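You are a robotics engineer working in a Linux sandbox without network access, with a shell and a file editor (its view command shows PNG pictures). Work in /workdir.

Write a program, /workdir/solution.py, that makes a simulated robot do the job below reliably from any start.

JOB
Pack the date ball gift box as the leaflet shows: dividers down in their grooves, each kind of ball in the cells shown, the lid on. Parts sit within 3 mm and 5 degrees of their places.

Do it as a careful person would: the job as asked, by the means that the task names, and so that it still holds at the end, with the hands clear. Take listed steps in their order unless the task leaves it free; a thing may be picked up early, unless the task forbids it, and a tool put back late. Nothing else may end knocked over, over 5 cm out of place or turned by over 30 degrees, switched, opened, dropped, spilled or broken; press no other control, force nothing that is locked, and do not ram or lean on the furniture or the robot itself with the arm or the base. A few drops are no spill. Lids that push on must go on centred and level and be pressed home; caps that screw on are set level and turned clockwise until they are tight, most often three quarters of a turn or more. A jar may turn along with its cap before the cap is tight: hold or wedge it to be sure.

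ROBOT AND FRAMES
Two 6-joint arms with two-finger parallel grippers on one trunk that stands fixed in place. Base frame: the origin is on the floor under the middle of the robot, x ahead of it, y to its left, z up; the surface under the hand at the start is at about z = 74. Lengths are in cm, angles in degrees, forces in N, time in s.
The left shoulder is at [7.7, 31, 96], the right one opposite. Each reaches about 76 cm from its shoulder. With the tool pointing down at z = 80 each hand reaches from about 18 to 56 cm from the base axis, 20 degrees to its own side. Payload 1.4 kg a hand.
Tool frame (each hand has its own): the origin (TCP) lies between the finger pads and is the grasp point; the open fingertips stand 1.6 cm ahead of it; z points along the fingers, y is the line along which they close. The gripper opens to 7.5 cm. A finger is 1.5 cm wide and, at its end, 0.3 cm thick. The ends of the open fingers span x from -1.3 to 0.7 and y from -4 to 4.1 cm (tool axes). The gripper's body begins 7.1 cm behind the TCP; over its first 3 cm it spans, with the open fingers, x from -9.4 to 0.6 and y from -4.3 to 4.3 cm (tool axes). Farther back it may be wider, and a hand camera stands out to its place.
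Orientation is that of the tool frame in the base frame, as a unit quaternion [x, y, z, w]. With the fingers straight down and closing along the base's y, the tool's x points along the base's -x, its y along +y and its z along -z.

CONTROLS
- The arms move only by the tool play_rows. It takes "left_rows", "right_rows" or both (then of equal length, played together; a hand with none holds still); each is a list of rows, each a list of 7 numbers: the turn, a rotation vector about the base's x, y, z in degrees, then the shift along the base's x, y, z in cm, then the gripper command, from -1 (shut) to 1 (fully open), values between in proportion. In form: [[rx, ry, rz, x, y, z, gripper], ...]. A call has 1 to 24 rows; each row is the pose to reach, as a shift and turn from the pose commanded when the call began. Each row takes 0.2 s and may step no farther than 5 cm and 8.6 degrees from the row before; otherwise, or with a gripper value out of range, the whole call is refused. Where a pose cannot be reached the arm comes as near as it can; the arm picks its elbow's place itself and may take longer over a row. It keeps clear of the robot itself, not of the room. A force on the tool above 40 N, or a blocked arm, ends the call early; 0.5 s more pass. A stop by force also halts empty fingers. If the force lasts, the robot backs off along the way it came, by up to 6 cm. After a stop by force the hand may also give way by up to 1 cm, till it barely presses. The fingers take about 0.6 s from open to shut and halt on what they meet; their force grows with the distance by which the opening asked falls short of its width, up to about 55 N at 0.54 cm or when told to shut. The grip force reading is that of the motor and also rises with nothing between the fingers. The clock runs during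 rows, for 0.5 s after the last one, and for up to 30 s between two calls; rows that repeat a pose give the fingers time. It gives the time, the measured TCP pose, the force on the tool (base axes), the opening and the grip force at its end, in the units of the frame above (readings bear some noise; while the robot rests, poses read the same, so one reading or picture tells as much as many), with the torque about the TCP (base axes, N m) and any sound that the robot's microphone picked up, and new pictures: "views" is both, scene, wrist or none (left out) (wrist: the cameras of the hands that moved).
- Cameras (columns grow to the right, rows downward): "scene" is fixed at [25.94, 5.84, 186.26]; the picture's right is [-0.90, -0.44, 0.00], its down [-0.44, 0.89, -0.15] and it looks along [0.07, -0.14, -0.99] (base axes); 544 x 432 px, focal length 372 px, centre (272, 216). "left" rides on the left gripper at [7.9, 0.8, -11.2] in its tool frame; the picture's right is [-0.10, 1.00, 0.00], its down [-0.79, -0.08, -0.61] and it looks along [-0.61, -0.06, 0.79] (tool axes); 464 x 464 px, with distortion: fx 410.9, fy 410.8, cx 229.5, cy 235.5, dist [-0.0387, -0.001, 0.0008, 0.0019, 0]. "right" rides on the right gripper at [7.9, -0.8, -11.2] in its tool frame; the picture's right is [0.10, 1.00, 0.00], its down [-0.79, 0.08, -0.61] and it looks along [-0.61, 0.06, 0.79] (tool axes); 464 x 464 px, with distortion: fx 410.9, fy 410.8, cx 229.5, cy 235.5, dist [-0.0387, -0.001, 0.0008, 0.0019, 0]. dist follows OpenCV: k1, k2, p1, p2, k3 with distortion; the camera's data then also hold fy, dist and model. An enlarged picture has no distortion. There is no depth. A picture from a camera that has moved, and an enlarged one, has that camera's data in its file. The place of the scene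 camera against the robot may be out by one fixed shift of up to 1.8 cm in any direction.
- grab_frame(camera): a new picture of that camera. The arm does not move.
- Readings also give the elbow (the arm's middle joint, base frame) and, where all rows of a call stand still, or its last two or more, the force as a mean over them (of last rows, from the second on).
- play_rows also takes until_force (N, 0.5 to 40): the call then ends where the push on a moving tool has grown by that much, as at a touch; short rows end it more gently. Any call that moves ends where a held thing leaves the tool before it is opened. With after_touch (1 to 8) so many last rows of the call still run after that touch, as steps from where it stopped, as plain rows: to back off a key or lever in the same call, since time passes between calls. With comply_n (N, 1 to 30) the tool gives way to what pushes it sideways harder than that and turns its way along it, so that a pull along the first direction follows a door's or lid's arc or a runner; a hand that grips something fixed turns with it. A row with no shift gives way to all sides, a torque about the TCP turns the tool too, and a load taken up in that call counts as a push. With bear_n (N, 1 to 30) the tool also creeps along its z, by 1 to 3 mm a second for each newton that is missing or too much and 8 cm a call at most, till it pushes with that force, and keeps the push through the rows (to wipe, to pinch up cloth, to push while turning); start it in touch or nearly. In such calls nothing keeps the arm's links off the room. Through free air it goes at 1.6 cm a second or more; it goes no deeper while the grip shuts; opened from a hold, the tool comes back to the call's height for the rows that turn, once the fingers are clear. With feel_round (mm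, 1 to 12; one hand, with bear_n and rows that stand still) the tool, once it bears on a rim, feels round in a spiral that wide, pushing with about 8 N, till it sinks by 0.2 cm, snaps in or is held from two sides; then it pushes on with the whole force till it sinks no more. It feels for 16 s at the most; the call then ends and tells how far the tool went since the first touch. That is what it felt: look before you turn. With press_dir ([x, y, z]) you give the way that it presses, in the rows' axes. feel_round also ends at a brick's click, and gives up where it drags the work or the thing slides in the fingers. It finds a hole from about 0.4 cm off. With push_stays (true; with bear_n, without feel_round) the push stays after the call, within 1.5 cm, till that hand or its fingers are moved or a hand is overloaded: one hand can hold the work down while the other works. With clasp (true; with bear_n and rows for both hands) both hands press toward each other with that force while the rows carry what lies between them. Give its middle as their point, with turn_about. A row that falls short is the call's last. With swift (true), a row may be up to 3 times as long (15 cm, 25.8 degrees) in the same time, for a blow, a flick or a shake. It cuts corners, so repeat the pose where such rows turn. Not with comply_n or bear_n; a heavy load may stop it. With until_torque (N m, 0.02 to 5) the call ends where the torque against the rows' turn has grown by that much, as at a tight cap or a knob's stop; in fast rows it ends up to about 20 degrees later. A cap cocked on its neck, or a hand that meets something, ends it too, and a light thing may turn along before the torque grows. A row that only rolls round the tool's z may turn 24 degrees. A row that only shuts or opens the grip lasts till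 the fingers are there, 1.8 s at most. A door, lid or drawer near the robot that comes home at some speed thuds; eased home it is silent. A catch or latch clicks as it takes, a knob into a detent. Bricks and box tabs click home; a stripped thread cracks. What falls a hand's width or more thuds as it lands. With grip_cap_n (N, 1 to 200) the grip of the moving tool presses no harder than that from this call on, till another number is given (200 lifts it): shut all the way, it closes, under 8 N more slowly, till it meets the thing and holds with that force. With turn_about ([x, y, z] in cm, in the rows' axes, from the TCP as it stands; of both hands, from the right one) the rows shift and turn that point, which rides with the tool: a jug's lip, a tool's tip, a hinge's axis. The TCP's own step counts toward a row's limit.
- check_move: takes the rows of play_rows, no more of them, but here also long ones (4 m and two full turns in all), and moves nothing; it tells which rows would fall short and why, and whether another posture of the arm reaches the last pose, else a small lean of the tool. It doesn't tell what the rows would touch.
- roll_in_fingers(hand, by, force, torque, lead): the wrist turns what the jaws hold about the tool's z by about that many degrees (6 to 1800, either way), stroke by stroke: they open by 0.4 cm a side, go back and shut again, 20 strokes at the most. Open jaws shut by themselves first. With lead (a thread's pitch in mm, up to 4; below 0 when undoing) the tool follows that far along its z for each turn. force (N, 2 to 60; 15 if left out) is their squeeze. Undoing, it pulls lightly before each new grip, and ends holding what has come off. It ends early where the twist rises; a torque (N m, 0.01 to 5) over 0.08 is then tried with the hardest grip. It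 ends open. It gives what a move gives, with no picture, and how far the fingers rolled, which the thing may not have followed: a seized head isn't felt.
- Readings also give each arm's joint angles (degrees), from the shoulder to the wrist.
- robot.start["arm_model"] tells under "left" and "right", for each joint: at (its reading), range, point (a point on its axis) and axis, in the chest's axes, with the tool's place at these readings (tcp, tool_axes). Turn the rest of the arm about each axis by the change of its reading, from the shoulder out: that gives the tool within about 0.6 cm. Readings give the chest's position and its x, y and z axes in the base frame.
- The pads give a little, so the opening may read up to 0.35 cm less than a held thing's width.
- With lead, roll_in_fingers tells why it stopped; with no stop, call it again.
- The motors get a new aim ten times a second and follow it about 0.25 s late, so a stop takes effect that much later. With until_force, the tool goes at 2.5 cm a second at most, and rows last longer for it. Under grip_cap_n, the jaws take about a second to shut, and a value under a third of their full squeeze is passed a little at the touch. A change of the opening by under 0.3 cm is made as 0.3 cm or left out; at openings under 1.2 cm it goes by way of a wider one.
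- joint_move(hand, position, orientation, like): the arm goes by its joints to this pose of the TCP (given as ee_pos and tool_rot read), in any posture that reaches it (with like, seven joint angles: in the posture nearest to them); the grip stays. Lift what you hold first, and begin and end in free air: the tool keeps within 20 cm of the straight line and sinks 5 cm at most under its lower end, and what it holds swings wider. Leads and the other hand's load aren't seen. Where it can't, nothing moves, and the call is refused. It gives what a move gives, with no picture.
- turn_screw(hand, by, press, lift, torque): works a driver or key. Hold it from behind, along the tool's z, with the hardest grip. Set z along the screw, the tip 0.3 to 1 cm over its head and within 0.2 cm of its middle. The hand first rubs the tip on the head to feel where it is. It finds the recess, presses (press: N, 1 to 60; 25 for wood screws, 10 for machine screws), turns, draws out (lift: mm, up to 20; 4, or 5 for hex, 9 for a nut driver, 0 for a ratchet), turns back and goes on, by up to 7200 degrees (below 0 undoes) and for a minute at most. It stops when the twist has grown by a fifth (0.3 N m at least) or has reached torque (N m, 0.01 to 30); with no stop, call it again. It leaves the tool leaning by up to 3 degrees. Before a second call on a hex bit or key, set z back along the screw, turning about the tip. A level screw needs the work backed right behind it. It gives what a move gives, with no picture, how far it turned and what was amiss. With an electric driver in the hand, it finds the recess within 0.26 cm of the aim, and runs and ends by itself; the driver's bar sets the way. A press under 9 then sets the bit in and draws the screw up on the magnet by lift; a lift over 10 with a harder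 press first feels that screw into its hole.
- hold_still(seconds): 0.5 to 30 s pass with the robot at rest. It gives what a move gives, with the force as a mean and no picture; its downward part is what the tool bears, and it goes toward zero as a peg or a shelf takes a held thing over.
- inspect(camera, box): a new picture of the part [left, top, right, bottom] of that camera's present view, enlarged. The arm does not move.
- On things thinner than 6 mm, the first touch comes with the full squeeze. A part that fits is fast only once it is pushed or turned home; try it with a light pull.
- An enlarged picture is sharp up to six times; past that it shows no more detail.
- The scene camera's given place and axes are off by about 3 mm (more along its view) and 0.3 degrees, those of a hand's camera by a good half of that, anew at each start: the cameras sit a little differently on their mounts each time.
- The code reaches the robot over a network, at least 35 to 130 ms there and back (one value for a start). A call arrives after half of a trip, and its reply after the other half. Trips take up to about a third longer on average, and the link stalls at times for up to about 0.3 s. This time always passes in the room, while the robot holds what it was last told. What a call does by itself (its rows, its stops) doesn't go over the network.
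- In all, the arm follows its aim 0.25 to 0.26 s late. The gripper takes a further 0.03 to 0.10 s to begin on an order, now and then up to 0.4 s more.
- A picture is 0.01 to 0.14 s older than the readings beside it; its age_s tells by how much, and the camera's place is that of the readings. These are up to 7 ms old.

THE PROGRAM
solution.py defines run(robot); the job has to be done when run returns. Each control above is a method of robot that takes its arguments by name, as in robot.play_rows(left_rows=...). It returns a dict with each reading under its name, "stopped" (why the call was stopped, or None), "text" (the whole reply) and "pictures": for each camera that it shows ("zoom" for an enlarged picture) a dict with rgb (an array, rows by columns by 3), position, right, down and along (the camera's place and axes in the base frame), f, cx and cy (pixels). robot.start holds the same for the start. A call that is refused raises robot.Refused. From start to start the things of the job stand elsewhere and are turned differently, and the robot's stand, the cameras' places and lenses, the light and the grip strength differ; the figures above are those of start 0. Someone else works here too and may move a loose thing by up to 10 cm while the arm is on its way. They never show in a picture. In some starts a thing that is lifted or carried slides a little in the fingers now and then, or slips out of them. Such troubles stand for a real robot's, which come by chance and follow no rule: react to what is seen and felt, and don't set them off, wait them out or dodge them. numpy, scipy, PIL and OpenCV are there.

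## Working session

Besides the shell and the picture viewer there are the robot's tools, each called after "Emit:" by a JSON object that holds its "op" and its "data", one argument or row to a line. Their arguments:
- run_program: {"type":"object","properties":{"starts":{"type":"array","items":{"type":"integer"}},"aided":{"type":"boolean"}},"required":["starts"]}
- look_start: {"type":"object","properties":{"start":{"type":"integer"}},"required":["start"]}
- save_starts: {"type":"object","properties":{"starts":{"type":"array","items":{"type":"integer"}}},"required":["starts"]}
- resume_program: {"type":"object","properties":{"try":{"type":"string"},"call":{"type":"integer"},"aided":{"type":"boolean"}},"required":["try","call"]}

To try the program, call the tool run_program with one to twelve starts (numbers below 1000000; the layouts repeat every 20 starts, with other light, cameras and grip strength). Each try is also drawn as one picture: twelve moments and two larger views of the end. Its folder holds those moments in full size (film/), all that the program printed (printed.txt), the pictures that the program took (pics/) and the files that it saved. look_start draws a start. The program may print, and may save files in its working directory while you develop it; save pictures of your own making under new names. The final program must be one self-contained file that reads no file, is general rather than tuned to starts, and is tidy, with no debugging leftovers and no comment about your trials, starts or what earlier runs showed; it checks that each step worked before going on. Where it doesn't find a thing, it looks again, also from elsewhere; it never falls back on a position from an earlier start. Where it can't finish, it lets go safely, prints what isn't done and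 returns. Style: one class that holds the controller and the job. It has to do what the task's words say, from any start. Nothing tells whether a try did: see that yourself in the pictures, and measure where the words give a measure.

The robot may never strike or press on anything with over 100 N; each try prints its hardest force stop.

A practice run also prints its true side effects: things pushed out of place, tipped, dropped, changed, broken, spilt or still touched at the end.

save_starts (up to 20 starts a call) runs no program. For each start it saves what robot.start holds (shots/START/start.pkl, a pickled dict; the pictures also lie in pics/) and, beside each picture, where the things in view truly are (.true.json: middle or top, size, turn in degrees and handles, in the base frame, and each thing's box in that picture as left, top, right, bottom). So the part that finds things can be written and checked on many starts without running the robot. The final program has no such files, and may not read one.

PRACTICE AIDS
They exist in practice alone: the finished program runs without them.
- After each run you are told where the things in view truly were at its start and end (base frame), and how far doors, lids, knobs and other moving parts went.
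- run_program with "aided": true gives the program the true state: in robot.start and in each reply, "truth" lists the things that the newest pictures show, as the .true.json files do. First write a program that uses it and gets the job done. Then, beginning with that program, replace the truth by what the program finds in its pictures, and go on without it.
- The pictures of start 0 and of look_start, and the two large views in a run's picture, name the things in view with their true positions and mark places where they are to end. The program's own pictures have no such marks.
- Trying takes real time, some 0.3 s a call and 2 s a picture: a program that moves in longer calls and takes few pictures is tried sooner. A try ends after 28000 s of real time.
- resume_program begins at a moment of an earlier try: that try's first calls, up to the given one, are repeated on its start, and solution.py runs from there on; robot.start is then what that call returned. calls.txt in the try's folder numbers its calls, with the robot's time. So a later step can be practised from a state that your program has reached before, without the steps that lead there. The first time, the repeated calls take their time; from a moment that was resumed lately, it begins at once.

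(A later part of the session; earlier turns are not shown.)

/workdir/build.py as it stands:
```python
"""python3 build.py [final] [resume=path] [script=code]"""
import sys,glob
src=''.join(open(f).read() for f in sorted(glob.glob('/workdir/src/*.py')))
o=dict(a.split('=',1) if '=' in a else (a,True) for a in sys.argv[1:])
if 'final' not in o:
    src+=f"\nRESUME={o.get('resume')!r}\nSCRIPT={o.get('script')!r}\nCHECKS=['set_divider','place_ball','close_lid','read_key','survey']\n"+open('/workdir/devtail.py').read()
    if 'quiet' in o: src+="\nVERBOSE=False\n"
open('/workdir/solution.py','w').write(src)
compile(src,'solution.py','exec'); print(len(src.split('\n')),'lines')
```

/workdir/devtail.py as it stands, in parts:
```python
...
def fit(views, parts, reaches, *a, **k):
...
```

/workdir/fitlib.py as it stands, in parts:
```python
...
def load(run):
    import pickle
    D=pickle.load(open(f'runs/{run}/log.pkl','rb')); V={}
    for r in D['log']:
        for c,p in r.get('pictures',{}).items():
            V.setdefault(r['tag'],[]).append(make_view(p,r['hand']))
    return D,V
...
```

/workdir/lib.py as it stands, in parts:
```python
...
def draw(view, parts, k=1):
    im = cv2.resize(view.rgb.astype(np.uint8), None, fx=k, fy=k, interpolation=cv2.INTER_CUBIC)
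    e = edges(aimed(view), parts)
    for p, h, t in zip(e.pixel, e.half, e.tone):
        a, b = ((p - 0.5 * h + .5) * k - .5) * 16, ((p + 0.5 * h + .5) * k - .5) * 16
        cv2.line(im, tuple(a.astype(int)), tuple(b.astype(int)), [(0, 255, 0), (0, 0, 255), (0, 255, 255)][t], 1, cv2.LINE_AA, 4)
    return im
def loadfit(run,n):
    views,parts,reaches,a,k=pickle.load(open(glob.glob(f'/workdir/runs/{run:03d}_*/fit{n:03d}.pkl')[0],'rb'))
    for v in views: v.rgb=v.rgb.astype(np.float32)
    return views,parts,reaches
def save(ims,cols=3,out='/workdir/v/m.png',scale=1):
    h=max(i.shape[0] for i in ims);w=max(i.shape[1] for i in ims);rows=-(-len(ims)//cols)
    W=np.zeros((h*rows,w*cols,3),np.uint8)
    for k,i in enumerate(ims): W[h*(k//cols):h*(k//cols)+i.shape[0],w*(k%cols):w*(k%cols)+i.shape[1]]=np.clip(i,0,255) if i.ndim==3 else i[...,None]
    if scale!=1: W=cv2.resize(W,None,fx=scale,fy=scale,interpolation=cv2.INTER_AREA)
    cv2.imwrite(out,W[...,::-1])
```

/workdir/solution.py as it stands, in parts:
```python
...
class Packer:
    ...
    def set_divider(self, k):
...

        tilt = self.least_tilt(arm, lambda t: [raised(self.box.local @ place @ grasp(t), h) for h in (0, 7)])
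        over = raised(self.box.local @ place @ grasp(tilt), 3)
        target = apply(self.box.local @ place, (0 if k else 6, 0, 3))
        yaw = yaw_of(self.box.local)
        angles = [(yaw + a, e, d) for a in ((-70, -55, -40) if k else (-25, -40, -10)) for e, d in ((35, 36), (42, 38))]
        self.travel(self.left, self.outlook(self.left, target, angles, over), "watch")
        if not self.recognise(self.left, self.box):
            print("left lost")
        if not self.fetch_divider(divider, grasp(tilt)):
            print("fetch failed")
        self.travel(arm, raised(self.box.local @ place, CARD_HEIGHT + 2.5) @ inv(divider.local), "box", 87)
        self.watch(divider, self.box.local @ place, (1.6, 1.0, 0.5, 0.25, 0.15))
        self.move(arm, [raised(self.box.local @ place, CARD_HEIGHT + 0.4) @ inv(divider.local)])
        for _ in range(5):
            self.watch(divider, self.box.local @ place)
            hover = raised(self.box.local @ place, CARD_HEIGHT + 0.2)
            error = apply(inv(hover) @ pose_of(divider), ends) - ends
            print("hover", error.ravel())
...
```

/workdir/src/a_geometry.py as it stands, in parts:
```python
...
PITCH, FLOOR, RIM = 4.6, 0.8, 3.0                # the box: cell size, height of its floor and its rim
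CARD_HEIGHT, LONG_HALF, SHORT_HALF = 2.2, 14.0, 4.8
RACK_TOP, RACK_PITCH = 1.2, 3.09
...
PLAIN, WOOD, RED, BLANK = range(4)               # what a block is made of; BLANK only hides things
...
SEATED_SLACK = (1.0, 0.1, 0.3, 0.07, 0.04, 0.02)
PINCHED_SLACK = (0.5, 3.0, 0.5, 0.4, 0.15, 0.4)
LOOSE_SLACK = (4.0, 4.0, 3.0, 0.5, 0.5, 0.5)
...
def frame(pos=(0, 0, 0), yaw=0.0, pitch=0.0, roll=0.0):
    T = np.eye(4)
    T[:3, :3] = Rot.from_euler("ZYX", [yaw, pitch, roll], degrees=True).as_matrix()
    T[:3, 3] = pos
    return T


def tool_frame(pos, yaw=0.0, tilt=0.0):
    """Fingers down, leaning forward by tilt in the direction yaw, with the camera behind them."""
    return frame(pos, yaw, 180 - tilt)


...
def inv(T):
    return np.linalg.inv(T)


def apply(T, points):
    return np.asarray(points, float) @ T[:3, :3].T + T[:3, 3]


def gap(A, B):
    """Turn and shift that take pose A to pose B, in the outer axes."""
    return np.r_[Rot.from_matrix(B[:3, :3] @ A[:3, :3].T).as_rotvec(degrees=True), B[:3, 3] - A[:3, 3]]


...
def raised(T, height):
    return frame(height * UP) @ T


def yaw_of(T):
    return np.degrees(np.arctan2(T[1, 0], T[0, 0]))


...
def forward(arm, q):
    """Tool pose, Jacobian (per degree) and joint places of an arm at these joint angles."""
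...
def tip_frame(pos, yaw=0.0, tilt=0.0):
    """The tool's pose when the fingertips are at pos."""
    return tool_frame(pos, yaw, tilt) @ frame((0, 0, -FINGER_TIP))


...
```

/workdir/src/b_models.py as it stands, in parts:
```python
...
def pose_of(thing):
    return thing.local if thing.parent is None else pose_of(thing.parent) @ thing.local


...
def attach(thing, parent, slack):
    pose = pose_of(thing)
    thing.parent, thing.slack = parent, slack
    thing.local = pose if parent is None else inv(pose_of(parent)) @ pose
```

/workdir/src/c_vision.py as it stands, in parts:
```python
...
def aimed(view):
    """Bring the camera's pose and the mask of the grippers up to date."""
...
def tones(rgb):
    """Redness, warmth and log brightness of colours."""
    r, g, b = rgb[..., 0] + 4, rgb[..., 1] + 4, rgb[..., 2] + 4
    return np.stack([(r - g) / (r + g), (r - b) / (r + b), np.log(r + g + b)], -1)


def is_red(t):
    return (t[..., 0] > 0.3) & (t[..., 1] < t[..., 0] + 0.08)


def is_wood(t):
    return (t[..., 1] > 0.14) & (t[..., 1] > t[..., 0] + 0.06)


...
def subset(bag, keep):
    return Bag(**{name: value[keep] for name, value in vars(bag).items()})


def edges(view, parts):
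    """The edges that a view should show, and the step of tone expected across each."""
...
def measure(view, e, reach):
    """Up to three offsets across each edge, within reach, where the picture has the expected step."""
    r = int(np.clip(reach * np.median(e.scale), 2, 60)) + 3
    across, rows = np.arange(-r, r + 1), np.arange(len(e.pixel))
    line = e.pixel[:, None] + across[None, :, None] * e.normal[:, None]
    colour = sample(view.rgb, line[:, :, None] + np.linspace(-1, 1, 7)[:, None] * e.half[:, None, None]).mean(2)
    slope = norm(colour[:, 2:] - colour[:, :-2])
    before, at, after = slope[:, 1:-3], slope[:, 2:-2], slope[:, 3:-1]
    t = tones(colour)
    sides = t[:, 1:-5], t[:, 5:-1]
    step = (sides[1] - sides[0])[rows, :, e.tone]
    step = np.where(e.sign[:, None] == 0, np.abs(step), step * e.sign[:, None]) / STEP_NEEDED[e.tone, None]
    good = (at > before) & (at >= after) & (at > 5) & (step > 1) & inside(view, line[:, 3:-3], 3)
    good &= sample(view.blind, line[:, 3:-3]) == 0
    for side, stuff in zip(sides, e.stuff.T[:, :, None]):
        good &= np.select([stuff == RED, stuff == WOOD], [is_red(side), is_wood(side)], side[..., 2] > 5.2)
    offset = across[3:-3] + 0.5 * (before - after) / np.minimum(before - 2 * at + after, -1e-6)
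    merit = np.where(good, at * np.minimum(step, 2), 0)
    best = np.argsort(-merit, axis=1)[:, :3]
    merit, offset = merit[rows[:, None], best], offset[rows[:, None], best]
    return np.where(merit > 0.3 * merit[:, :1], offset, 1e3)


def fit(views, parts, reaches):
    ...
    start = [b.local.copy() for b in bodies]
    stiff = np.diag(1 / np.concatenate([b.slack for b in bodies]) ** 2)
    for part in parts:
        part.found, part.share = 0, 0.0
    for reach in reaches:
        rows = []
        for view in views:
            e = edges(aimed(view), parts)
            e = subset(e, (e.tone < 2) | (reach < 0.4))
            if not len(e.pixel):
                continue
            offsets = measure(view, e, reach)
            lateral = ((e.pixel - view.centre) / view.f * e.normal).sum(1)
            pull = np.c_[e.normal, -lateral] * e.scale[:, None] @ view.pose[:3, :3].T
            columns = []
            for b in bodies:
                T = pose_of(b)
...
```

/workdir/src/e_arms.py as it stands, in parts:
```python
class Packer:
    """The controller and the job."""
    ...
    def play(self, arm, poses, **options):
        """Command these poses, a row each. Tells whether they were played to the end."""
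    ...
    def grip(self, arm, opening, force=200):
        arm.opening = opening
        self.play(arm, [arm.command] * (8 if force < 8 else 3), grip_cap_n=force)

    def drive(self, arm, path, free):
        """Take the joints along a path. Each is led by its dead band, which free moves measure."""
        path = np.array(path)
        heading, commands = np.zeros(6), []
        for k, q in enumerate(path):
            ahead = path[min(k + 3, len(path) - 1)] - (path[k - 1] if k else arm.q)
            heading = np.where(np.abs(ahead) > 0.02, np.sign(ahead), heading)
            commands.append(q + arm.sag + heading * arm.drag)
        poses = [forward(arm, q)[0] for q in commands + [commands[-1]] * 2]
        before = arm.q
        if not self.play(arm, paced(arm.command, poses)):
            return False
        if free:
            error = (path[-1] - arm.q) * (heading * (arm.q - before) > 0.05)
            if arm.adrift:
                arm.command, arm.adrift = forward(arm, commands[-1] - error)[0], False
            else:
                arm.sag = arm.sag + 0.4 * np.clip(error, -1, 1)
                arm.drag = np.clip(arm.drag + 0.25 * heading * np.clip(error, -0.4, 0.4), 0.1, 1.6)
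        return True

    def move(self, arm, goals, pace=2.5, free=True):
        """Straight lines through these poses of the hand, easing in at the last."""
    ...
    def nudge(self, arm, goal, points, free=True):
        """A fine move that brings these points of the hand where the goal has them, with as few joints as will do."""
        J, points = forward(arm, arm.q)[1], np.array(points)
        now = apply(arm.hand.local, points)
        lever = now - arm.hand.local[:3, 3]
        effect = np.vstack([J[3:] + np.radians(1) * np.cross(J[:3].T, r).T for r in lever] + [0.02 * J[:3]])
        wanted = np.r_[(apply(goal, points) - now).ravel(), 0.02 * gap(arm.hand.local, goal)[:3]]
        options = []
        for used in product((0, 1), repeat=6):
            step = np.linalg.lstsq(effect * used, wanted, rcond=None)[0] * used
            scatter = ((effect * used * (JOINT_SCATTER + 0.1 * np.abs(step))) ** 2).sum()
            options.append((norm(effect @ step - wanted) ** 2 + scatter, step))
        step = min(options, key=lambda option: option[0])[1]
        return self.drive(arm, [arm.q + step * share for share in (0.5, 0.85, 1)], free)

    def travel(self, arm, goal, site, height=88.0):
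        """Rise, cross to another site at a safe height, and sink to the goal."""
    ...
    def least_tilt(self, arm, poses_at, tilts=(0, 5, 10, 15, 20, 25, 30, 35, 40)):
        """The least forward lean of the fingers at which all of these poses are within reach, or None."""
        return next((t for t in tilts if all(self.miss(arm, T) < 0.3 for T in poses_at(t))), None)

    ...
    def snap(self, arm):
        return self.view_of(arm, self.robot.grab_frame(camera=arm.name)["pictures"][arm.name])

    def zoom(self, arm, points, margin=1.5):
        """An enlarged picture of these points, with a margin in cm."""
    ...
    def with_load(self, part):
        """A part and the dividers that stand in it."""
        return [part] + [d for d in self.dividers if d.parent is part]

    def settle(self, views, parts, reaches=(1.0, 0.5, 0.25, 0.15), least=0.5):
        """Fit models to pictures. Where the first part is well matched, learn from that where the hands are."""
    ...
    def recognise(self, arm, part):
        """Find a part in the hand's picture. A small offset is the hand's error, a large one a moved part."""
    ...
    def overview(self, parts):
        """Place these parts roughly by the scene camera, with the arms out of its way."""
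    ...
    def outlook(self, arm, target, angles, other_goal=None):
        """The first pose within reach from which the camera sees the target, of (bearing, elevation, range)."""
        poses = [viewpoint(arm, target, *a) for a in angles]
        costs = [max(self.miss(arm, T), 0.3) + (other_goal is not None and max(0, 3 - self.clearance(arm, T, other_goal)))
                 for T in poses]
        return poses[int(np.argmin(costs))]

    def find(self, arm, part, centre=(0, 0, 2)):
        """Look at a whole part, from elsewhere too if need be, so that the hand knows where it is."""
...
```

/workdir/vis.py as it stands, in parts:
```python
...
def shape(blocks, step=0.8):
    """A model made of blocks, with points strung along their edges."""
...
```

View /workdir/v/m.png

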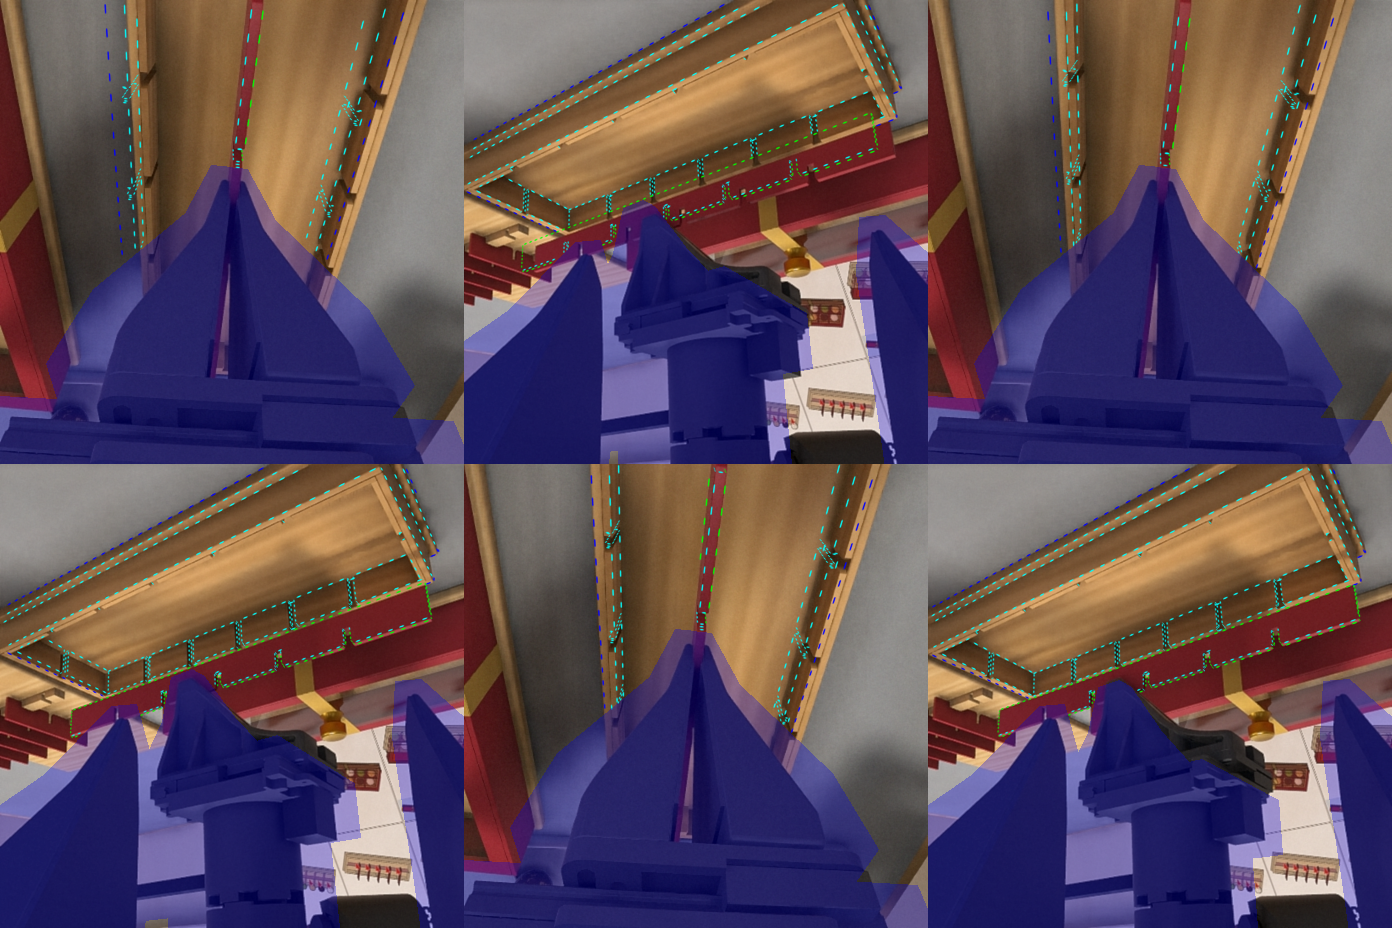

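```bash
cd /workdir && cat > t1.py <<'E'
from lib import *
v,p,reaches=loadfit(8,9)
v[0].eye.width=0.3; v[1].eye.width=7.5
for x in v: x.hands=[v[0].eye,v[1].eye]
for r in [1.6,1.0]:
    e=edges(aimed(v[0]),p); e=subset(e,e.tone==1); o=measure(v[0],e,r)
    for i in range(0,len(o),3): print(e.pixel[i],e.scale[i].round(1),e.sign[i],e.stuff[i],e.normal[i],o[i])
    fit(v,p,[r])
row=v[0].rgb[60,365:400]; print(np.c_[row,tones(row)])
E
python3 t1.py
```

```text
[401.81  16.24] 28.4 1.0 [0 1] [-0.96 -0.29] [  -1.02  -18.34 1000.  ]
[381.19  83.56] 25.8 1.0 [0 1] [-0.96 -0.29] [  -1.68  -17.8  1000.  ]
[363.52 140.73] 23.7 1.0 [0 1] [-0.96 -0.3 ] [  -2.11  -17.02 1000.  ]
[348.28 189.61] 21.8 1.0 [0 1] [-0.95 -0.3 ] [ -16.26   -2.52 1000.  ]
[335.08 231.73] 20.3 1.0 [0 1] [-0.95 -0.3 ] [  -3.07  -15.86 1000.  ]
[104.91   8.32] 28.6 -1.0 [1 0] [-1.    0.06] [ -21.6 1000.  1000. ]
[109.21  76.79] 25.9 -1.0 [1 0] [-1.    0.07] [ -20.85 1000.   1000.  ]
[113.1  134.78] 23.8 -1.0 [1 0] [-1.    0.07] [1000. 1000. 1000.]
[116.58 184.28] 21.9 -1.0 [1 0] [-1.    0.07] [1000. 1000. 1000.]
[119.7  226.87] 20.4 -1.0 [1 0] [-1.    0.07] [1000. 1000. 1000.]
[403.74  21.81] 27.2 1.0 [0 1] [-0.96 -0.29] [   2.41  -14.83 1000.  ]
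[384.13  86.26] 24.8 1.0 [0 1] [-0.96 -0.29] [   1.97  -14.13 1000.  ]
[367.2  141.35] 22.9 1.0 [0 1] [-0.96 -0.29] [   1.58  -13.29 1000.  ]
[352.52 188.75] 21.2 1.0 [0 1] [-0.95 -0.3 ] [   1.21  -12.6  1000.  ]
[339.72 229.82] 19.7 1.0 [0 1] [-0.95 -0.3 ] [   0.82  -11.97 1000.  ]
[328.49 265.65] 18.4 1.0 [0 1] [-0.95 -0.3 ] [ -11.48    0.47 1000.  ]
[121.87  59.97] 25.6 -1.0 [1 0] [-1.    0.05] [  -7.08 1000.   1000.  ]
[124.92 118.5 ] 23.5 -1.0 [1 0] [-1.    0.05] [1000. 1000. 1000.]
[127.7  168.67] 21.7 -1.0 [1 0] [-1.    0.06] [1000. 1000. 1000.]
[130.21 212.  ] 20.1 -1.0 [1 0] [-1.    0.06] [1000. 1000. 1000.]
[132.48 249.7 ] 18.8 -1.0 [1 0] [-1.    0.06] [1000. 1000. 1000.]
[[ 96.    70.    46.     0.15   0.33   5.41]
 [ 84.    59.    36.     0.17   0.38   5.25]
 [ 75.    52.    31.     0.17   0.39   5.14]
 [ 68.    46.    25.     0.18   0.43   5.02]
 [ 69.    45.    25.     0.2    0.43   5.02]
 [ 69.    47.    24.     0.18   0.45   5.02]
 [ 68.    47.    22.     0.17   0.47   5.  ]
 [ 70.    47.    21.     0.18   0.49   5.01]
 [ 77.    49.    24.     0.21   0.49   5.09]
 [ 79.    52.    27.     0.19   0.46   5.14]
 [ 83.    55.    30.     0.19   0.44   5.19]
 [ 90.    60.    32.     0.19   0.45   5.27]
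 [ 93.    61.    33.     0.2    0.45   5.29]
 [ 95.    62.    35.     0.2    0.43   5.32]
 [ 96.    63.    34.     0.2    0.45   5.32]
 [101.    66.    35.     0.2    0.46   5.37]
 [ 97.    63.    32.     0.2    0.47   5.32]
 [ 92.    57.    28.     0.22   0.5    5.24]
 [ 92.    57.    29.     0.22   0.49   5.25]
 [ 95.    59.    30.     0.22   0.49   5.28]
 [ 96.    59.    31.     0.23   0.48   5.29]
 [100.    63.    32.     0.22   0.49   5.33]
 [102.    64.    33.     0.22   0.48   5.35]
 [105.    65.    33.     0.22   0.49   5.37]
 [114.    73.    35.     0.21   0.5    5.46]
 [156.   112.    69.     0.16   0.37   5.86]
 [190.   147.    99.     0.12   0.31   6.1 ]
 [191.   148.    97.     0.12   0.32   6.1 ]
 [192.   149.    98.     0.12   0.32   6.11]
 [191.   147.    96.     0.13   0.32   6.1 ]
 [192.   148.    97.     0.13   0.32   6.11]
 [192.   147.    97.     0.13   0.32   6.1 ]
 [181.   138.    89.     0.13   0.33   6.04]
 [140.    96.    49.     0.18   0.46   5.69]
 [153.   112.    63.     0.15   0.4    5.83]]
```

```bash
cd /workdir && python3 - <<'E'
p='/workdir/src/c_vision.py'; s=open(p).read()
s=s.replace('''    for side, stuff in zip(sides, e.stuff.T[:, :, None]):
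        good &= np.select([stuff == RED, stuff == WOOD], [is_red(side), is_wood(side)], side[..., 2] > 5.2)
''','''    for side, other, stuff in zip(sides, sides[::-1], e.stuff.T[:, :, None]):
        good &= np.select([stuff == RED, stuff == WOOD, e.tone[:, None] == 1],
                          [is_red(side), is_wood(side), side[..., 1] < 0.55 * other[..., 1]], True)
''')
s=s.replace("e = subset(e, (e.tone < 2) | (reach < 0.4))","e = subset(e, (e.tone < 2) | (reach < 0.4) | ((e.span < 0.65) & (reach < 1.2)))")
open(p,'w').write(s)
E
cat > t1.py <<'E'
from lib import *
def show(v,parts):
    im=draw(v,parts); return im
ims=[]
for n in (9,26,45):
    v,p,reaches=loadfit(8,n)
    v[0].eye.width=0.3; v[1].eye.width=7.5
    for x in v: x.hands=[v[0].eye,v[1].eye]
    h0=v[0].eye.local; d0=p[-1].local
    for r in reaches:
        fit(v,p,[r]); print(r,[(q.found,float(round(q.share,2))) for q in p],gap(h0,v[0].eye.local),gap(d0,p[-1].local))
    ims+=[show(x,p) for x in v]
save(ims,4)
E
python3 t1.py
```

```text
1.6 [(65, 0.83), (95, 0.69)] [-0.01 -0.86 -0.77  0.61  0.35  0.12] [ 0.02  0.23  0.03 -0.17 -0.01  0.  ]
1.0 [(260, 0.92), (105, 0.77)] [ 0.08 -1.06 -0.99  0.64  0.5   0.15] [ 0.09  0.09  0.   -0.04 -0.01  0.04]
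0.5 [(257, 0.88), (106, 0.77)] [-0.01 -0.99 -0.94  0.65  0.5   0.16] [ 0.23 -0.13 -0.02 -0.04 -0.01  0.02]
0.25 [(460, 0.81), (85, 0.62)] [ 0.08 -0.84 -0.89  0.65  0.5   0.13] [ 0.48 -0.12 -0.06 -0.02 -0.02 -0.01]
0.15 [(452, 0.8), (83, 0.61)] [ 0.12 -0.79 -0.89  0.66  0.5   0.13] [ 0.81 -0.09 -0.05 -0.01 -0.03 -0.  ]
1.6 [(72, 0.84), (39, 0.36), (38, 0.68)] [-0.16 -1.18 -0.41 -0.64 -0.25 -0.38] [-0.01 -1.62 -0.01  0.35 -0.03  0.32]
1.0 [(152, 0.84), (43, 0.42), (41, 0.79)] [-0.3  -2.43 -0.67 -0.65 -0.29 -0.62] [ 0.01 -2.92 -0.02  0.37 -0.02  0.41]
0.5 [(137, 0.78), (41, 0.4), (42, 0.81)] [-0.81 -4.21 -0.74 -0.71 -0.23 -0.76] [ 0.06 -2.94 -0.07  0.43 -0.01  0.15]
0.25 [(253, 0.73), (38, 0.38), (41, 0.76)] [-1.1  -6.68 -0.48 -0.83 -0.19 -1.09] [ 0.06 -0.32 -0.22  0.36 -0.03 -0.25]
0.15 [(236, 0.68), (38, 0.38), (41, 0.8)] [-1.11 -6.69 -0.5  -0.83 -0.17 -1.09] [-0.12  0.17 -0.37  0.34 -0.02 -0.33]
1.6 [(63, 0.83), (73, 0.7), (21, 0.36), (28, 0.67)] [-1.92 -0.98 -0.82  0.12  0.16 -0.22] [ 0.    0.19 -0.01 -0.11  0.02  0.02]
1.0 [(138, 0.79), (75, 0.71), (24, 0.44), (28, 0.78)] [-2.33 -2.04 -0.93  0.1   0.2  -0.43] [-0.01  0.85  0.03 -0.02 -0.01 -0.41]
0.5 [(124, 0.74), (66, 0.63), (19, 0.32), (28, 0.74)] [-2.04 -2.87 -0.65  0.04  0.12 -0.5 ] [-0.02  3.06  0.13  0.03 -0.01 -0.64]
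0.25 [(247, 0.69), (61, 0.58), (16, 0.27), (25, 0.76)] [-2.07 -3.15 -0.49  0.05  0.06 -0.55] [-0.01  3.8   0.32  0.05 -0.02 -0.65]
0.15 [(214, 0.59), (56, 0.53), (12, 0.2), (23, 0.72)] [-1.58 -3.52 -0.3   0.07 -0.02 -0.67] [ 0.09  3.96  0.45  0.07 -0.04 -0.68]
```

View /workdir/v/m.png

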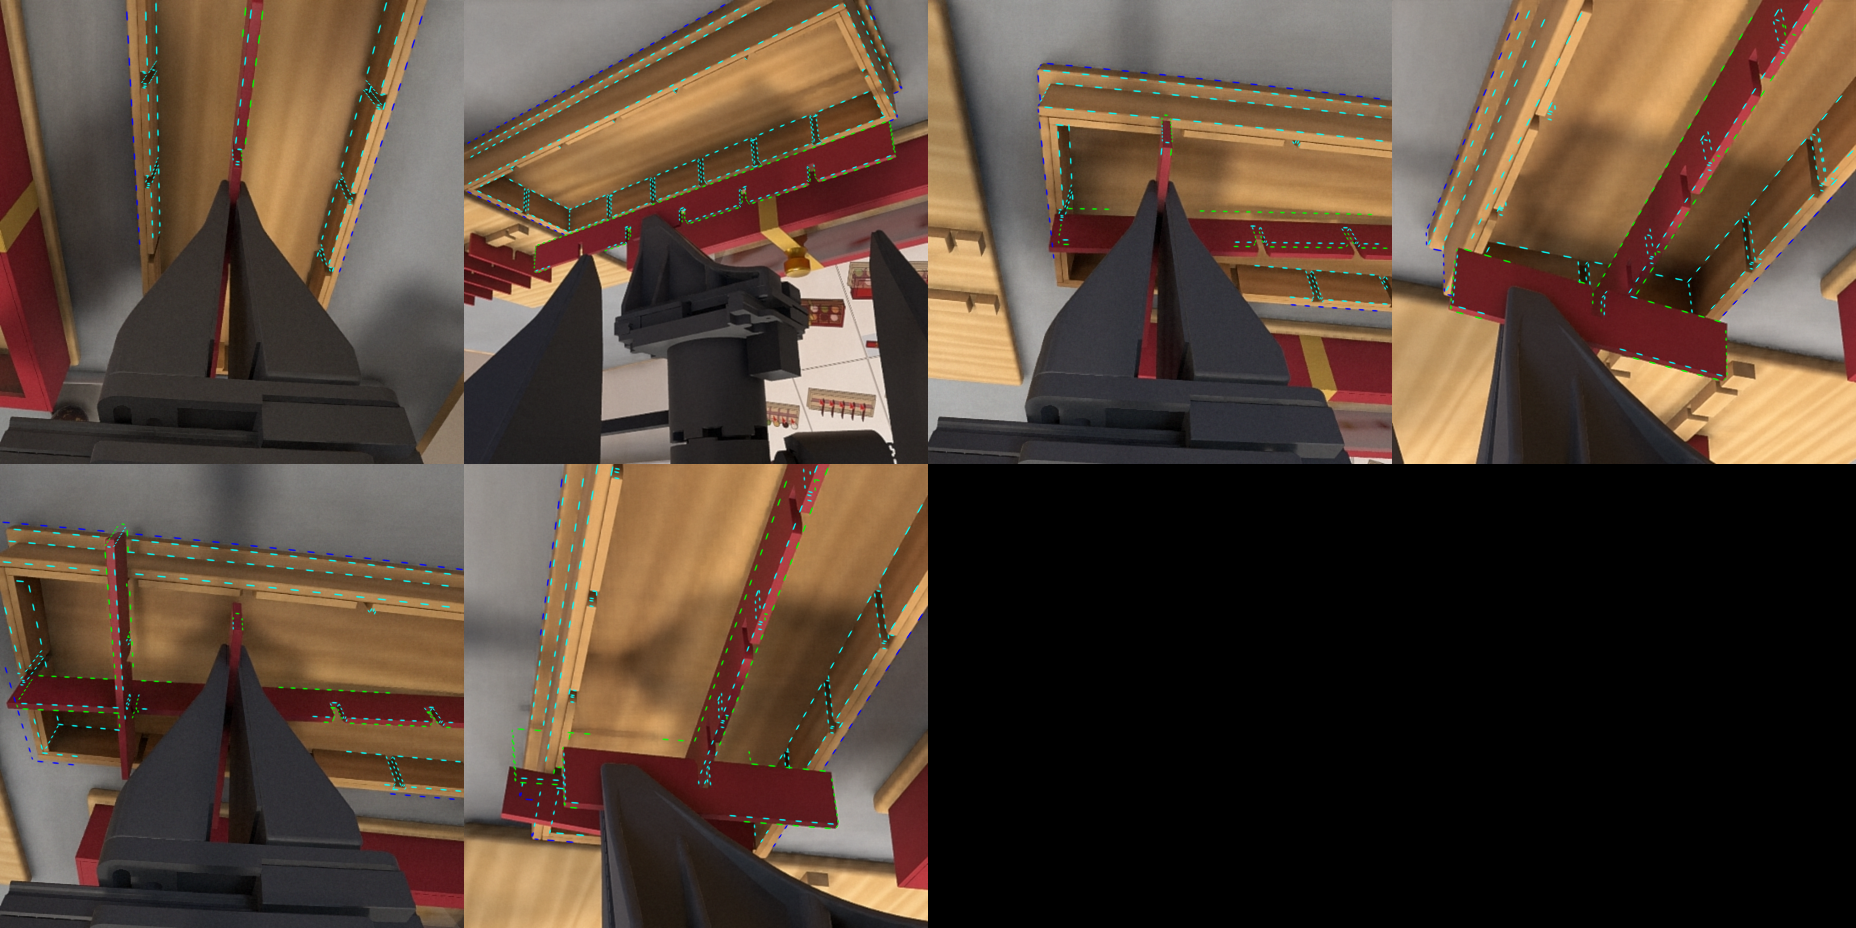

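```bash
cd /workdir && python3 - <<'E'
p='/workdir/src/e_arms.py'; s=open(p).read()
s=s.replace('''            else:
                arm.sag = arm.sag + 0.4 * np.clip(error, -1, 1)
''','''            elif np.abs(error).max() < 1.5:
                arm.sag = 0.95 * arm.sag + 0.35 * np.clip(error, -0.6, 0.6)
''')
s=s.replace('''        return self.drive(arm, [arm.q + step * share for share in (0.5, 0.85, 1)], free)''','''        n = int(np.abs(effect @ step).max() / 0.4) + 2
        return self.drive(arm, [arm.q + step * share for share in np.sin(np.linspace(0, np.pi / 2, n + 2)[1:])], free)''')
open(p,'w').write(s)
E
cat > src/f_job.py <<'E'

    # ------------------------------------------------------------ setting a part into or onto the box

    def other(self, arm):
        return self.left if arm is self.right else self.right

    def offset(self, part, place):
        """How far the key points of a part are from where this place on the box has them, in the place's axes."""
        return apply(inv(self.box.local @ place) @ pose_of(part), part.shape.ends) - part.shape.ends

    def watch(self, arm, part, coarse=False):
        """Both cameras look at the box and at the part that the hand holds over it."""
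        views = [self.snap(arm), self.zoom(self.other(arm), apply(pose_of(part), part.shape.ends), 3.5)]
        reaches = (1.6, 1.0, 0.5, 0.25, 0.15) if coarse else (0.6, 0.3, 0.15)
        return self.settle(views, self.with_load(self.box) + [part], reaches) and part.share > 0.35

    def steer(self, arm, part, aim, free=False):
        self.nudge(arm, self.box.local @ aim @ inv(part.local), apply(part.local, part.shape.ends), free)

    def align(self, arm, part, aim, tolerance):
        for _ in range(6):
            self.steer(arm, part, aim, True)
            if not self.watch(arm, part):
                return False
            print("align", self.offset(part, aim).ravel())
            if (np.abs(self.offset(part, aim)) < tolerance).all():
                break
        return True

    # ------------------------------------------------------------ dividers

    def fetch_divider(self, divider, grasp):
        arm = self.right
        arm.opening = 2.2
        for height in (3.5, 0):
            self.move(arm, [raised(pose_of(divider) @ grasp, height)])
            if not self.settle([self.snap(arm)], self.with_load(self.rack), least=0.4):
                return False
        self.grip(arm, 0, 30)
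        attach(divider, arm.hand, PINCHED_SLACK)
        held = inv(divider.local)
        divider.local = inv(tool_frame(held[:3, 3] * [1, 0, 1], 0, np.degrees(np.arctan2(held[0, 2], -held[2, 2]))))
        self.move(arm, [raised(arm.hand.local, 4)])
        return self.settle([self.snap(arm)], [divider] + self.with_load(self.rack), (0.5, 0.25, 0.15))

    def insert_divider(self, divider, place):
        """The near end goes into its groove first and is drawn against the groove's back; then the far end follows."""
        arm, half = self.right, divider.shape.ends[1, 0]

        def leaning(shift, near, far):
            return place @ frame((shift - half, 0, near), 0, -np.degrees((far - near) / half / 2)) @ frame((half, 0, 0))

        top = CARD_HEIGHT
        if not self.align(arm, divider, leaning(0.1, top + 0.35, top + 1.0), (0.1, 0.08, 0.2)):
            return False
        self.steer(arm, divider, leaning(0.1, top - 0.4, top + 0.3))
        self.steer(arm, divider, leaning(-0.2, top - 0.4, top + 0.3))
        if not self.watch(arm, divider):
            return False
        print("near in", self.offset(divider, place).ravel())
        if self.offset(divider, place)[0, 2] > top - 0.15:
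            return False
        for aim, limit in ((leaning(-0.17, top - 0.7, top - 0.7), top - 0.2), (leaning(0, -0.1, -0.1), 0.5)):
            self.steer(arm, divider, aim)
            if not self.watch(arm, divider):
                return False
            print("down", self.offset(divider, place).ravel())
            if self.offset(divider, place)[:, 2].max() > limit:
                return False
        return True

    def set_divider(self, k):
        arm, divider = self.right, self.dividers[k]
        place = frame((0, PITCH * (k - 3), FLOOR)) if k else frame((0, 0, FLOOR), 90)

        def grasp(tilt):
            return tip_frame((-PITCH / 2, 0, CARD_HEIGHT - 1.15), 0, tilt)

        tilt = self.least_tilt(arm, lambda t: [raised(self.box.local @ place @ grasp(t), h) for h in (0, 7)])
        self.find(arm, self.rack, (0, -2.5 * RACK_PITCH, 2))
        over = raised(self.box.local @ place @ grasp(tilt), 3)
        target = apply(self.box.local @ place, (0 if k else 4, 0, 3))
        yaw = yaw_of(self.box.local)
        angles = [(yaw + a, e, d) for a in ((-70, -55, -40) if k else (-25, -40, -10)) for e, d in ((35, 36), (42, 38))]
        self.travel(self.left, self.outlook(self.left, target, angles, over), "watch")
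        if not self.recognise(self.left, self.box):
            print("left lost")
        if not self.fetch_divider(divider, grasp(tilt)):
            raise RuntimeError("fetch failed")
        self.travel(arm, raised(self.box.local @ place, CARD_HEIGHT + 2.5) @ inv(divider.local), "box", 87)
        for attempt in range(3):
            if self.watch(arm, divider, True) and self.insert_divider(divider, place):
                break
            print("again")
            self.move(arm, [raised(arm.hand.local, 2.5)])
        else:
            raise RuntimeError("insert failed")
        self.play(arm, [forward(arm, arm.q + arm.sag)[0]])
        self.grip(arm, 1.4)
        attach(divider, self.box, LOOSE_SLACK)
        self.move(arm, [raised(arm.hand.local, 5)])
        self.settle([self.snap(arm), self.snap(self.left)], self.with_load(self.box), (0.6, 0.3, 0.15))
        print("left at", self.offset(divider, place).ravel())
        divider.slack = SEATED_SLACK

    def pack(self):
        self.overview([self.lid, self.rack, self.box])
        self.find(self.right, self.box)
        for k in range(6):
            self.set_divider(k)


def run(robot):
    Packer(robot).pack()
E
python3 build.py
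```

```text
968 lines
```

Emit:
{"op": "run_program", "data": {
  "starts": [2],
  "aided": true
}}

```text
start 2: the program crashed; ended at 34 s after 17 calls; force stops 0; side effects: gift long is still touched; picture: runs/009_start2/film.png
truly, at the start (base frame, cm): wooden gift box middle [38.0, 0.7, 75.5], turned -94.0 degrees; long divider middle [43.4, -20.3, 76.3], turned -5.0 degrees; short divider middle [43.2, -23.4, 76.3], turned -5.0 degrees; short divider middle [42.9, -26.4, 76.3], turned -5.0 degrees; short divider middle [42.6, -29.5, 76.3], turned -5.0 degrees; short divider middle [42.4, -32.6, 76.3], turned -5.0 degrees; short divider middle [42.1, -35.7, 76.3], turned -5.0 degrees; coconut ball middle [50.5, 31.6, 76.0], turned 30.0 degrees; plain date ball middle [44.1, 44.8, 75.6], turned -95.0 degrees; sesame ball middle [35.6, 44.9, 75.6], turned 163.0 degrees; pistachio ball middle [36.9, 38.8, 76.0], turned -106.0 degrees; coconut ball middle [48.4, 37.2, 76.0], turned 90.0 degrees; plain date ball middle [28.7, 38.2, 76.0], turned 142.0 degrees; sesame ball middle [30.6, 30.4, 76.0], turned 110.0 degrees; pistachio ball middle [37.3, 30.7, 76.0], turned -67.0 degrees; coconut ball middle [43.3, 24.4, 76.0], turned -8.0 degrees
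truly, at the end (base frame, cm): wooden gift box middle [38.0, 0.7, 75.5], turned -94.0 degrees; long divider middle [43.7, -20.1, 80.1], turned -5.0 degrees; short divider middle [43.2, -23.3, 76.3], turned -5.0 degrees; short divider middle [42.9, -26.4, 76.3], turned -5.0 degrees; short divider middle [42.6, -29.5, 76.3], turned -5.0 degrees; short divider middle [42.4, -32.5, 76.3], turned -5.0 degrees; short divider middle [42.1, -35.6, 76.3], turned -5.0 degrees; coconut ball middle [50.5, 31.6, 76.0], turned 30.0 degrees; plain date ball middle [44.1, 44.8, 75.6], turned -95.0 degrees; sesame ball middle [35.6, 44.9, 75.6], turned 163.0 degrees; pistachio ball middle [36.9, 38.8, 76.0], turned -106.0 degrees; coconut ball middle [48.4, 37.2, 76.0], turned 90.0 degrees; plain date ball middle [28.7, 38.2, 76.0], turned 142.0 degrees; pistachio ball middle [37.3, 30.7, 76.0], turned -67.0 degrees; coconut ball middle [43.3, 24.4, 76.0], turned -8.0 degrees; plain date ball middle [52.2, 24.9, 76.0], turned 170.0 degrees
cpu 3 calls 17
Traceback (most recent call last):
  File "solution.py", line 963, in run
    exec(SCRIPT) if SCRIPT else P.pack()
                                ~~~~~~^^
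  File "solution.py", line 888, in pack
    self.set_divider(k)
    ~~~~~~~~~~~~~~~~^^^
  File "solution.py", line 949, in g
    return f(self, *a, **k)
  File "solution.py", line 867, in set_divider
    raise RuntimeError("fetch failed")
RuntimeError: fetch failed
```

```bash
cd /workdir; grep -v '^  [lr] ' runs/009_start2/dev.txt | sed 's/short:/s/g' | cut -c1-170
```

```text
 fit001 c6 0.0s box:367/0.85 r[-1.86 -0.89  0.1   0.03  0.69 -0.22]
== checkpoint 6
== set_divider 0
 fit002 c8 0.1s rack:82/0.73 long :57/0.60 s25/0.60 s22/0.73 s39/0.78 s26/0.87 s30/0.77 r[-0.23 -0.75  0.64 -0.21 -0.02 -0.09]
 fit003 c10 0.0s box:371/0.89 l[-1.06 -2.76  2.38 -2.31  1.24  0.44]
 fit004 c12 0.1s rack:31/0.70 long :41/0.93 s13/0.48 s19/0.54 s22/0.65 s0/0.00 s0/0.00 r[-0.02  0.08 -0.01  0.23 -0.24  0.03]
 fit005 c14 0.0s rack:17/0.57 long :30/0.88 s9/0.53 s19/0.68 s6/0.50 s0/0.00 s0/0.00 r[ 0.07 -0.27 -0.01  0.05 -0.01  0.02]
 fit006 c17 0.0s long :10/1.00 rack:19/0.54 s13/0.41 s21/0.48 s18/0.56 s0/0.00 s0/0.00 r[ 0.28  0.34  0.18 -0.01  0.01 -0.03]
```

```bash
cd /workdir && python3 - <<'E'
import pickle
L=pickle.load(open('runs/008_start2/log.pkl','rb'))
print([(i+1,r['right_grip_width'],r['right_finger_force']) for i,(n,kw,r) in enumerate(L) if 'right_grip_width' in r][:40])
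print(L[14][2]['text'][:600])
E
python3 - <<'E'
p='/workdir/src/f_job.py'; s=open(p).read()
s=s.replace("return self.settle([self.snap(arm)], [divider] + self.with_load(self.rack), (0.5, 0.25, 0.15))","return True")
open(p,'w').write(s)
E
python3 build.py
```

```text
[(1, 7.5, 0.0), (2, 7.5, 0.1), (4, 7.5, 0.0), (5, 7.5, 0.0), (7, 7.5, 0.0), (9, 7.5, 0.1), (11, 2.23, 0.1), (13, 2.23, 0.2), (15, 0.23, 32.1), (16, 0.23, 32.7), (18, 0.23, 33.3), (21, 0.23, 32.6), (24, 0.23, 32.9), (27, 0.23, 32.7), (30, 0.23, 32.5), (33, 0.23, 33.1), (36, 1.64, 0.1), (37, 1.64, 0.1), (40, 1.64, 0.1), (42, 1.64, 0.0), (44, 2.23, 0.3), (46, 2.23, 0.1), (48, 0.23, 26.9), (49, 0.23, 26.7), (51, 0.23, 27.4), (54, 0.23, 27.4), (57, 0.23, 26.9), (60, 0.23, 27.2), (63, 0.23, 27.5), (66, 0.23, 27.7), (69, 0.25, 26.8), (70, 0.25, 27.6), (73, 0.25, 27.5), (76, 1.55, 0.1), (77, 1.55, 0.1), (80, 1.55, 0.1), (82, 1.55, 0.1), (84, 2.16, 0.0), (86, 2.14, 0.0), (88, 0.25, 33.1)]
t: 31.7
left_ee_pos: [24.15, 15.0, 93.23]
left_tool_rot: [0.236, 0.928, -0.072, 0.279]
left_ft_force: [-0.5, 2.0, 0.7]
left_mean force: [0.15, 1.12, 1.15]
left_moment: [0.02, 0.05, -0.06]
left_grip_width: 7.5
left_finger_force: 0.1
left_joint angles: [42.8, -29.1, 0.0, 140.4, 36.0, 97.7, 12.0]
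left_elbow: [-1.89, 37.4, 119.09]
right_ee_pos: [40.86, -19.74, 77.73]
right_tool_rot: [0.072, 0.997, 0.014, -0.006]
right_ft_force: [0.7, 0.0, 1.0]
right_mean force: [0.65, -0.34, 0.75]
right_moment: [-0.02, 0.01, 0.0]
right_grip_width: 0.23
right_finger_force: 32.1
right_joint angles: [13.1, 41.5, 0.0,
968 lines
```

Emit:
{"op": "run_program", "data": {
  "starts": [2],
  "aided": true
}}

```text
start 2: the program crashed; ended at 80 s after 71 calls; force stops 0; side effects: gift long is still touched; picture: runs/010_start2/film.png
truly, at the start (base frame, cm): wooden gift box middle [38.0, 0.7, 75.5], turned -94.0 degrees; long divider middle [43.4, -20.3, 76.3], turned -5.0 degrees; short divider middle [43.2, -23.4, 76.3], turned -5.0 degrees; short divider middle [42.9, -26.4, 76.3], turned -5.0 degrees; short divider middle [42.6, -29.5, 76.3], turned -5.0 degrees; short divider middle [42.4, -32.6, 76.3], turned -5.0 degrees; short divider middle [42.1, -35.7, 76.3], turned -5.0 degrees; coconut ball middle [50.5, 31.6, 76.0], turned 30.0 degrees; plain date ball middle [44.1, 44.8, 75.6], turned -95.0 degrees; sesame ball middle [35.6, 44.9, 75.6], turned 163.0 degrees; pistachio ball middle [36.9, 38.8, 76.0], turned -106.0 degrees; coconut ball middle [48.4, 37.2, 76.0], turned 90.0 degrees; plain date ball middle [28.7, 38.2, 76.0], turned 142.0 degrees; sesame ball middle [30.6, 30.4, 76.0], turned 110.0 degrees; pistachio ball middle [37.3, 30.7, 76.0], turned -67.0 degrees; coconut ball middle [43.3, 24.4, 76.0], turned -8.0 degrees
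truly, at the end (base frame, cm): wooden gift box middle [38.0, 0.7, 75.5], turned -94.0 degrees; long divider middle [38.6, 5.1, 80.2], turned 86.0 degrees; short divider middle [43.2, -23.3, 76.3], turned -5.0 degrees; short divider middle [42.9, -26.4, 76.3], turned -5.0 degrees; short divider middle [42.7, -29.4, 76.3], turned -5.0 degrees; short divider middle [42.4, -32.5, 76.3], turned -5.0 degrees; short divider middle [42.1, -35.6, 76.3], turned -5.0 degrees; coconut ball middle [50.5, 31.6, 76.0], turned 30.0 degrees; plain date ball middle [44.1, 44.8, 75.6], turned -95.0 degrees; sesame ball middle [35.6, 44.9, 75.6], turned 163.0 degrees; pistachio ball middle [36.9, 38.8, 76.0], turned -106.0 degrees; coconut ball middle [48.4, 37.2, 76.0], turned 90.0 degrees; plain date ball middle [28.7, 38.2, 76.0], turned 142.0 degrees; pistachio ball middle [37.3, 30.7, 76.0], turned -67.0 degrees; coconut ball middle [43.3, 24.4, 76.0], turned -8.0 degrees; plain date ball middle [52.2, 24.9, 76.0], turned 170.0 degrees
cpu 5 calls 71
Traceback (most recent call last):
  File "solution.py", line 963, in run
    exec(SCRIPT) if SCRIPT else P.pack()
                                ~~~~~~^^
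  File "solution.py", line 888, in pack
    self.set_divider(k)
    ~~~~~~~~~~~~~~~~^^^
  File "solution.py", line 949, in g
    return f(self, *a, **k)
  File "solution.py", line 875, in set_divider
    raise RuntimeError("insert failed")
RuntimeError: insert failed
```

```bash
cd /workdir; grep -v '^  [lr] ' runs/010_start2/dev.txt | sed 's/short:/s/g' | cut -c1-170
```

```text
 fit001 c6 0.1s box:370/0.86 r[-1.82 -0.9   0.14  0.02  0.69 -0.22]
== checkpoint 6
== set_divider 0
 fit002 c8 0.1s rack:83/0.73 long :56/0.58 s26/0.62 s22/0.73 s42/0.84 s23/0.77 s30/0.77 r[-0.22 -0.72  0.61 -0.2  -0.03 -0.07]
 fit003 c10 0.0s box:372/0.89 l[-1.09 -2.76  2.35 -2.31  1.24  0.43]
 fit004 c12 0.1s rack:28/0.65 long :44/1.00 s11/0.41 s18/0.51 s20/0.57 s0/0.00 s0/0.00 r[-0.09  0.08 -0.04  0.23 -0.22  0.03]
 fit005 c14 0.0s rack:17/0.55 long :30/0.88 s10/0.59 s18/0.64 s4/0.36 s0/0.00 s0/0.00 r[ 0.09 -0.21 -0.01  0.05 -0.03 -0.  ]
 fit006 c19 0.1s box:249/0.61 long :61/0.44 r[-3.48  0.15  1.58 -1.21  0.   -0.2 ] l[ 0.07  0.14  0.02  0.25 -0.02  0.08]
 fit007 c22 0.1s box:297/0.67 long :66/0.46 r[-0.6  -0.37  0.21 -0.1  -0.26  0.01] l[ 0.02 -0.16 -0.01 -0.02  0.06 -0.03]
align [-0.36  0.2  -0.02 -0.37  0.35 -0.21]
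 fit008 c25 0.1s box:296/0.70 long :69/0.48 r[ 3.52  1.08  1.06 -0.06 -0.55  0.14] l[ 0.06  0.01 -0.    0.    0.11  0.03]
align [-0.54 -0.26 -0.34 -0.55  0.42  0.32]
 fit009 c28 0.1s box:323/0.79 long :88/0.60 r[ 0.62 -1.27 -0.11  0.   -0.37  0.09] l[-0.03 -0.05 -0.01 -0.01  0.08 -0.03]
align [-0.56 -0.07 -0.1  -0.56  0.01  0.3 ]
 fit010 c31 0.1s box:319/0.80 long :85/0.59 r[ 0.01 -0.03 -0.02 -0.03  0.01  0.05] l[-0.02  0.03 -0.    0.02  0.   -0.01]
align [-0.07  0.06  0.11 -0.08 -0.09  0.21]
 fit011 c34 0.1s box:318/0.78 long :90/0.62 r[-0.01 -0.17  0.05 -0.07  0.03  0.02] l[ 0.01 -0.02 -0.02  0.03 -0.01 -0.01]
align [ 0.06 -0.02 -0.06  0.06 -0.06  0.16]
 fit012 c38 0.1s box:355/0.79 long :93/0.64 r[-0.02  0.07  0.17 -0.02  0.11 -0.08] l[ 0.    0.02 -0.02 -0.   -0.02  0.01]
near in [-0.25  0.07  2.05 -0.25  0.02  2.55]
again
 fit013 c41 0.1s box:362/0.80 long :93/0.67 r[ 0.03  0.17  0.01 -0.   -0.02 -0.05] l[-0.04  0.09 -0.01  0.04  0.01 -0.01]
 fit014 c44 0.1s box:349/0.81 long :93/0.64 r[-0.09  0.06 -0.01  0.02 -0.04  0.11] l[ 0.05 -0.1   0.03 -0.04  0.    0.  ]
align [-0.23  0.1   0.25 -0.24  0.13 -0.07]
 fit015 c47 0.1s box:350/0.80 long :91/0.62 r[ 0.06 -0.1  -0.04  0.    0.01  0.  ] l[ 0.02  0.    0.02 -0.01 -0.01  0.02]
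align [-0.18  0.05  0.05 -0.18  0.11 -0.25]
 fit016 c50 0.1s box:339/0.80 long :96/0.64 r[ 0.   -0.07  0.11 -0.07  0.   -0.09] l[-0.04 -0.01 -0.04  0.03  0.01 -0.02]
align [ 0.08  0.02 -0.1   0.08  0.03 -0.12]
 fit017 c54 0.1s box:365/0.82 long :94/0.64 r[ 0.24 -0.09 -0.04  0.06  0.04  0.07] l[ 0.03 -0.01  0.   -0.03 -0.01  0.02]
near in [-0.25 -0.04  2.07 -0.26 -0.24  2.7 ]
again
 fit018 c57 0.1s box:373/0.80 long :85/0.61 r[-0.06 -0.08 -0.05 -0.02  0.   -0.11] l[-0.03  0.08  0.    0.03 -0.01 -0.  ]
 fit019 c60 0.1s box:327/0.82 long :94/0.64 r[-0.03  0.15  0.04  0.01 -0.04  0.09] l[ 0.03 -0.07  0.   -0.03  0.01 -0.01]
align [-0.13  0.04  0.14 -0.13 -0.01  0.08]
 fit020 c63 0.1s box:329/0.81 long :89/0.61 r[0.02 0.05 0.02 0.02 0.01 0.  ] l[-0.   -0.02 -0.02 -0.01  0.   -0.  ]
align [-0.06 -0.01  0.02 -0.06 -0.07 -0.03]
 fit021 c67 0.1s box:367/0.82 long :89/0.61 r[ 0.04 -0.16  0.01 -0.02  0.04 -0.02] l[-0.06  0.01 -0.03  0.02  0.01 -0.02]
near in [-0.17  0.02  1.94 -0.18 -0.18  2.55]
 fit022 c70 0.1s box:353/0.78 long :91/0.63 r[ 0.03  0.22 -0.28  0.12 -0.13  0.04] l[ 0.03  0.01  0.05 -0.04  0.01  0.01]
down [-0.18 -0.28  1.73 -0.19 -0.4   2.21]
again
```

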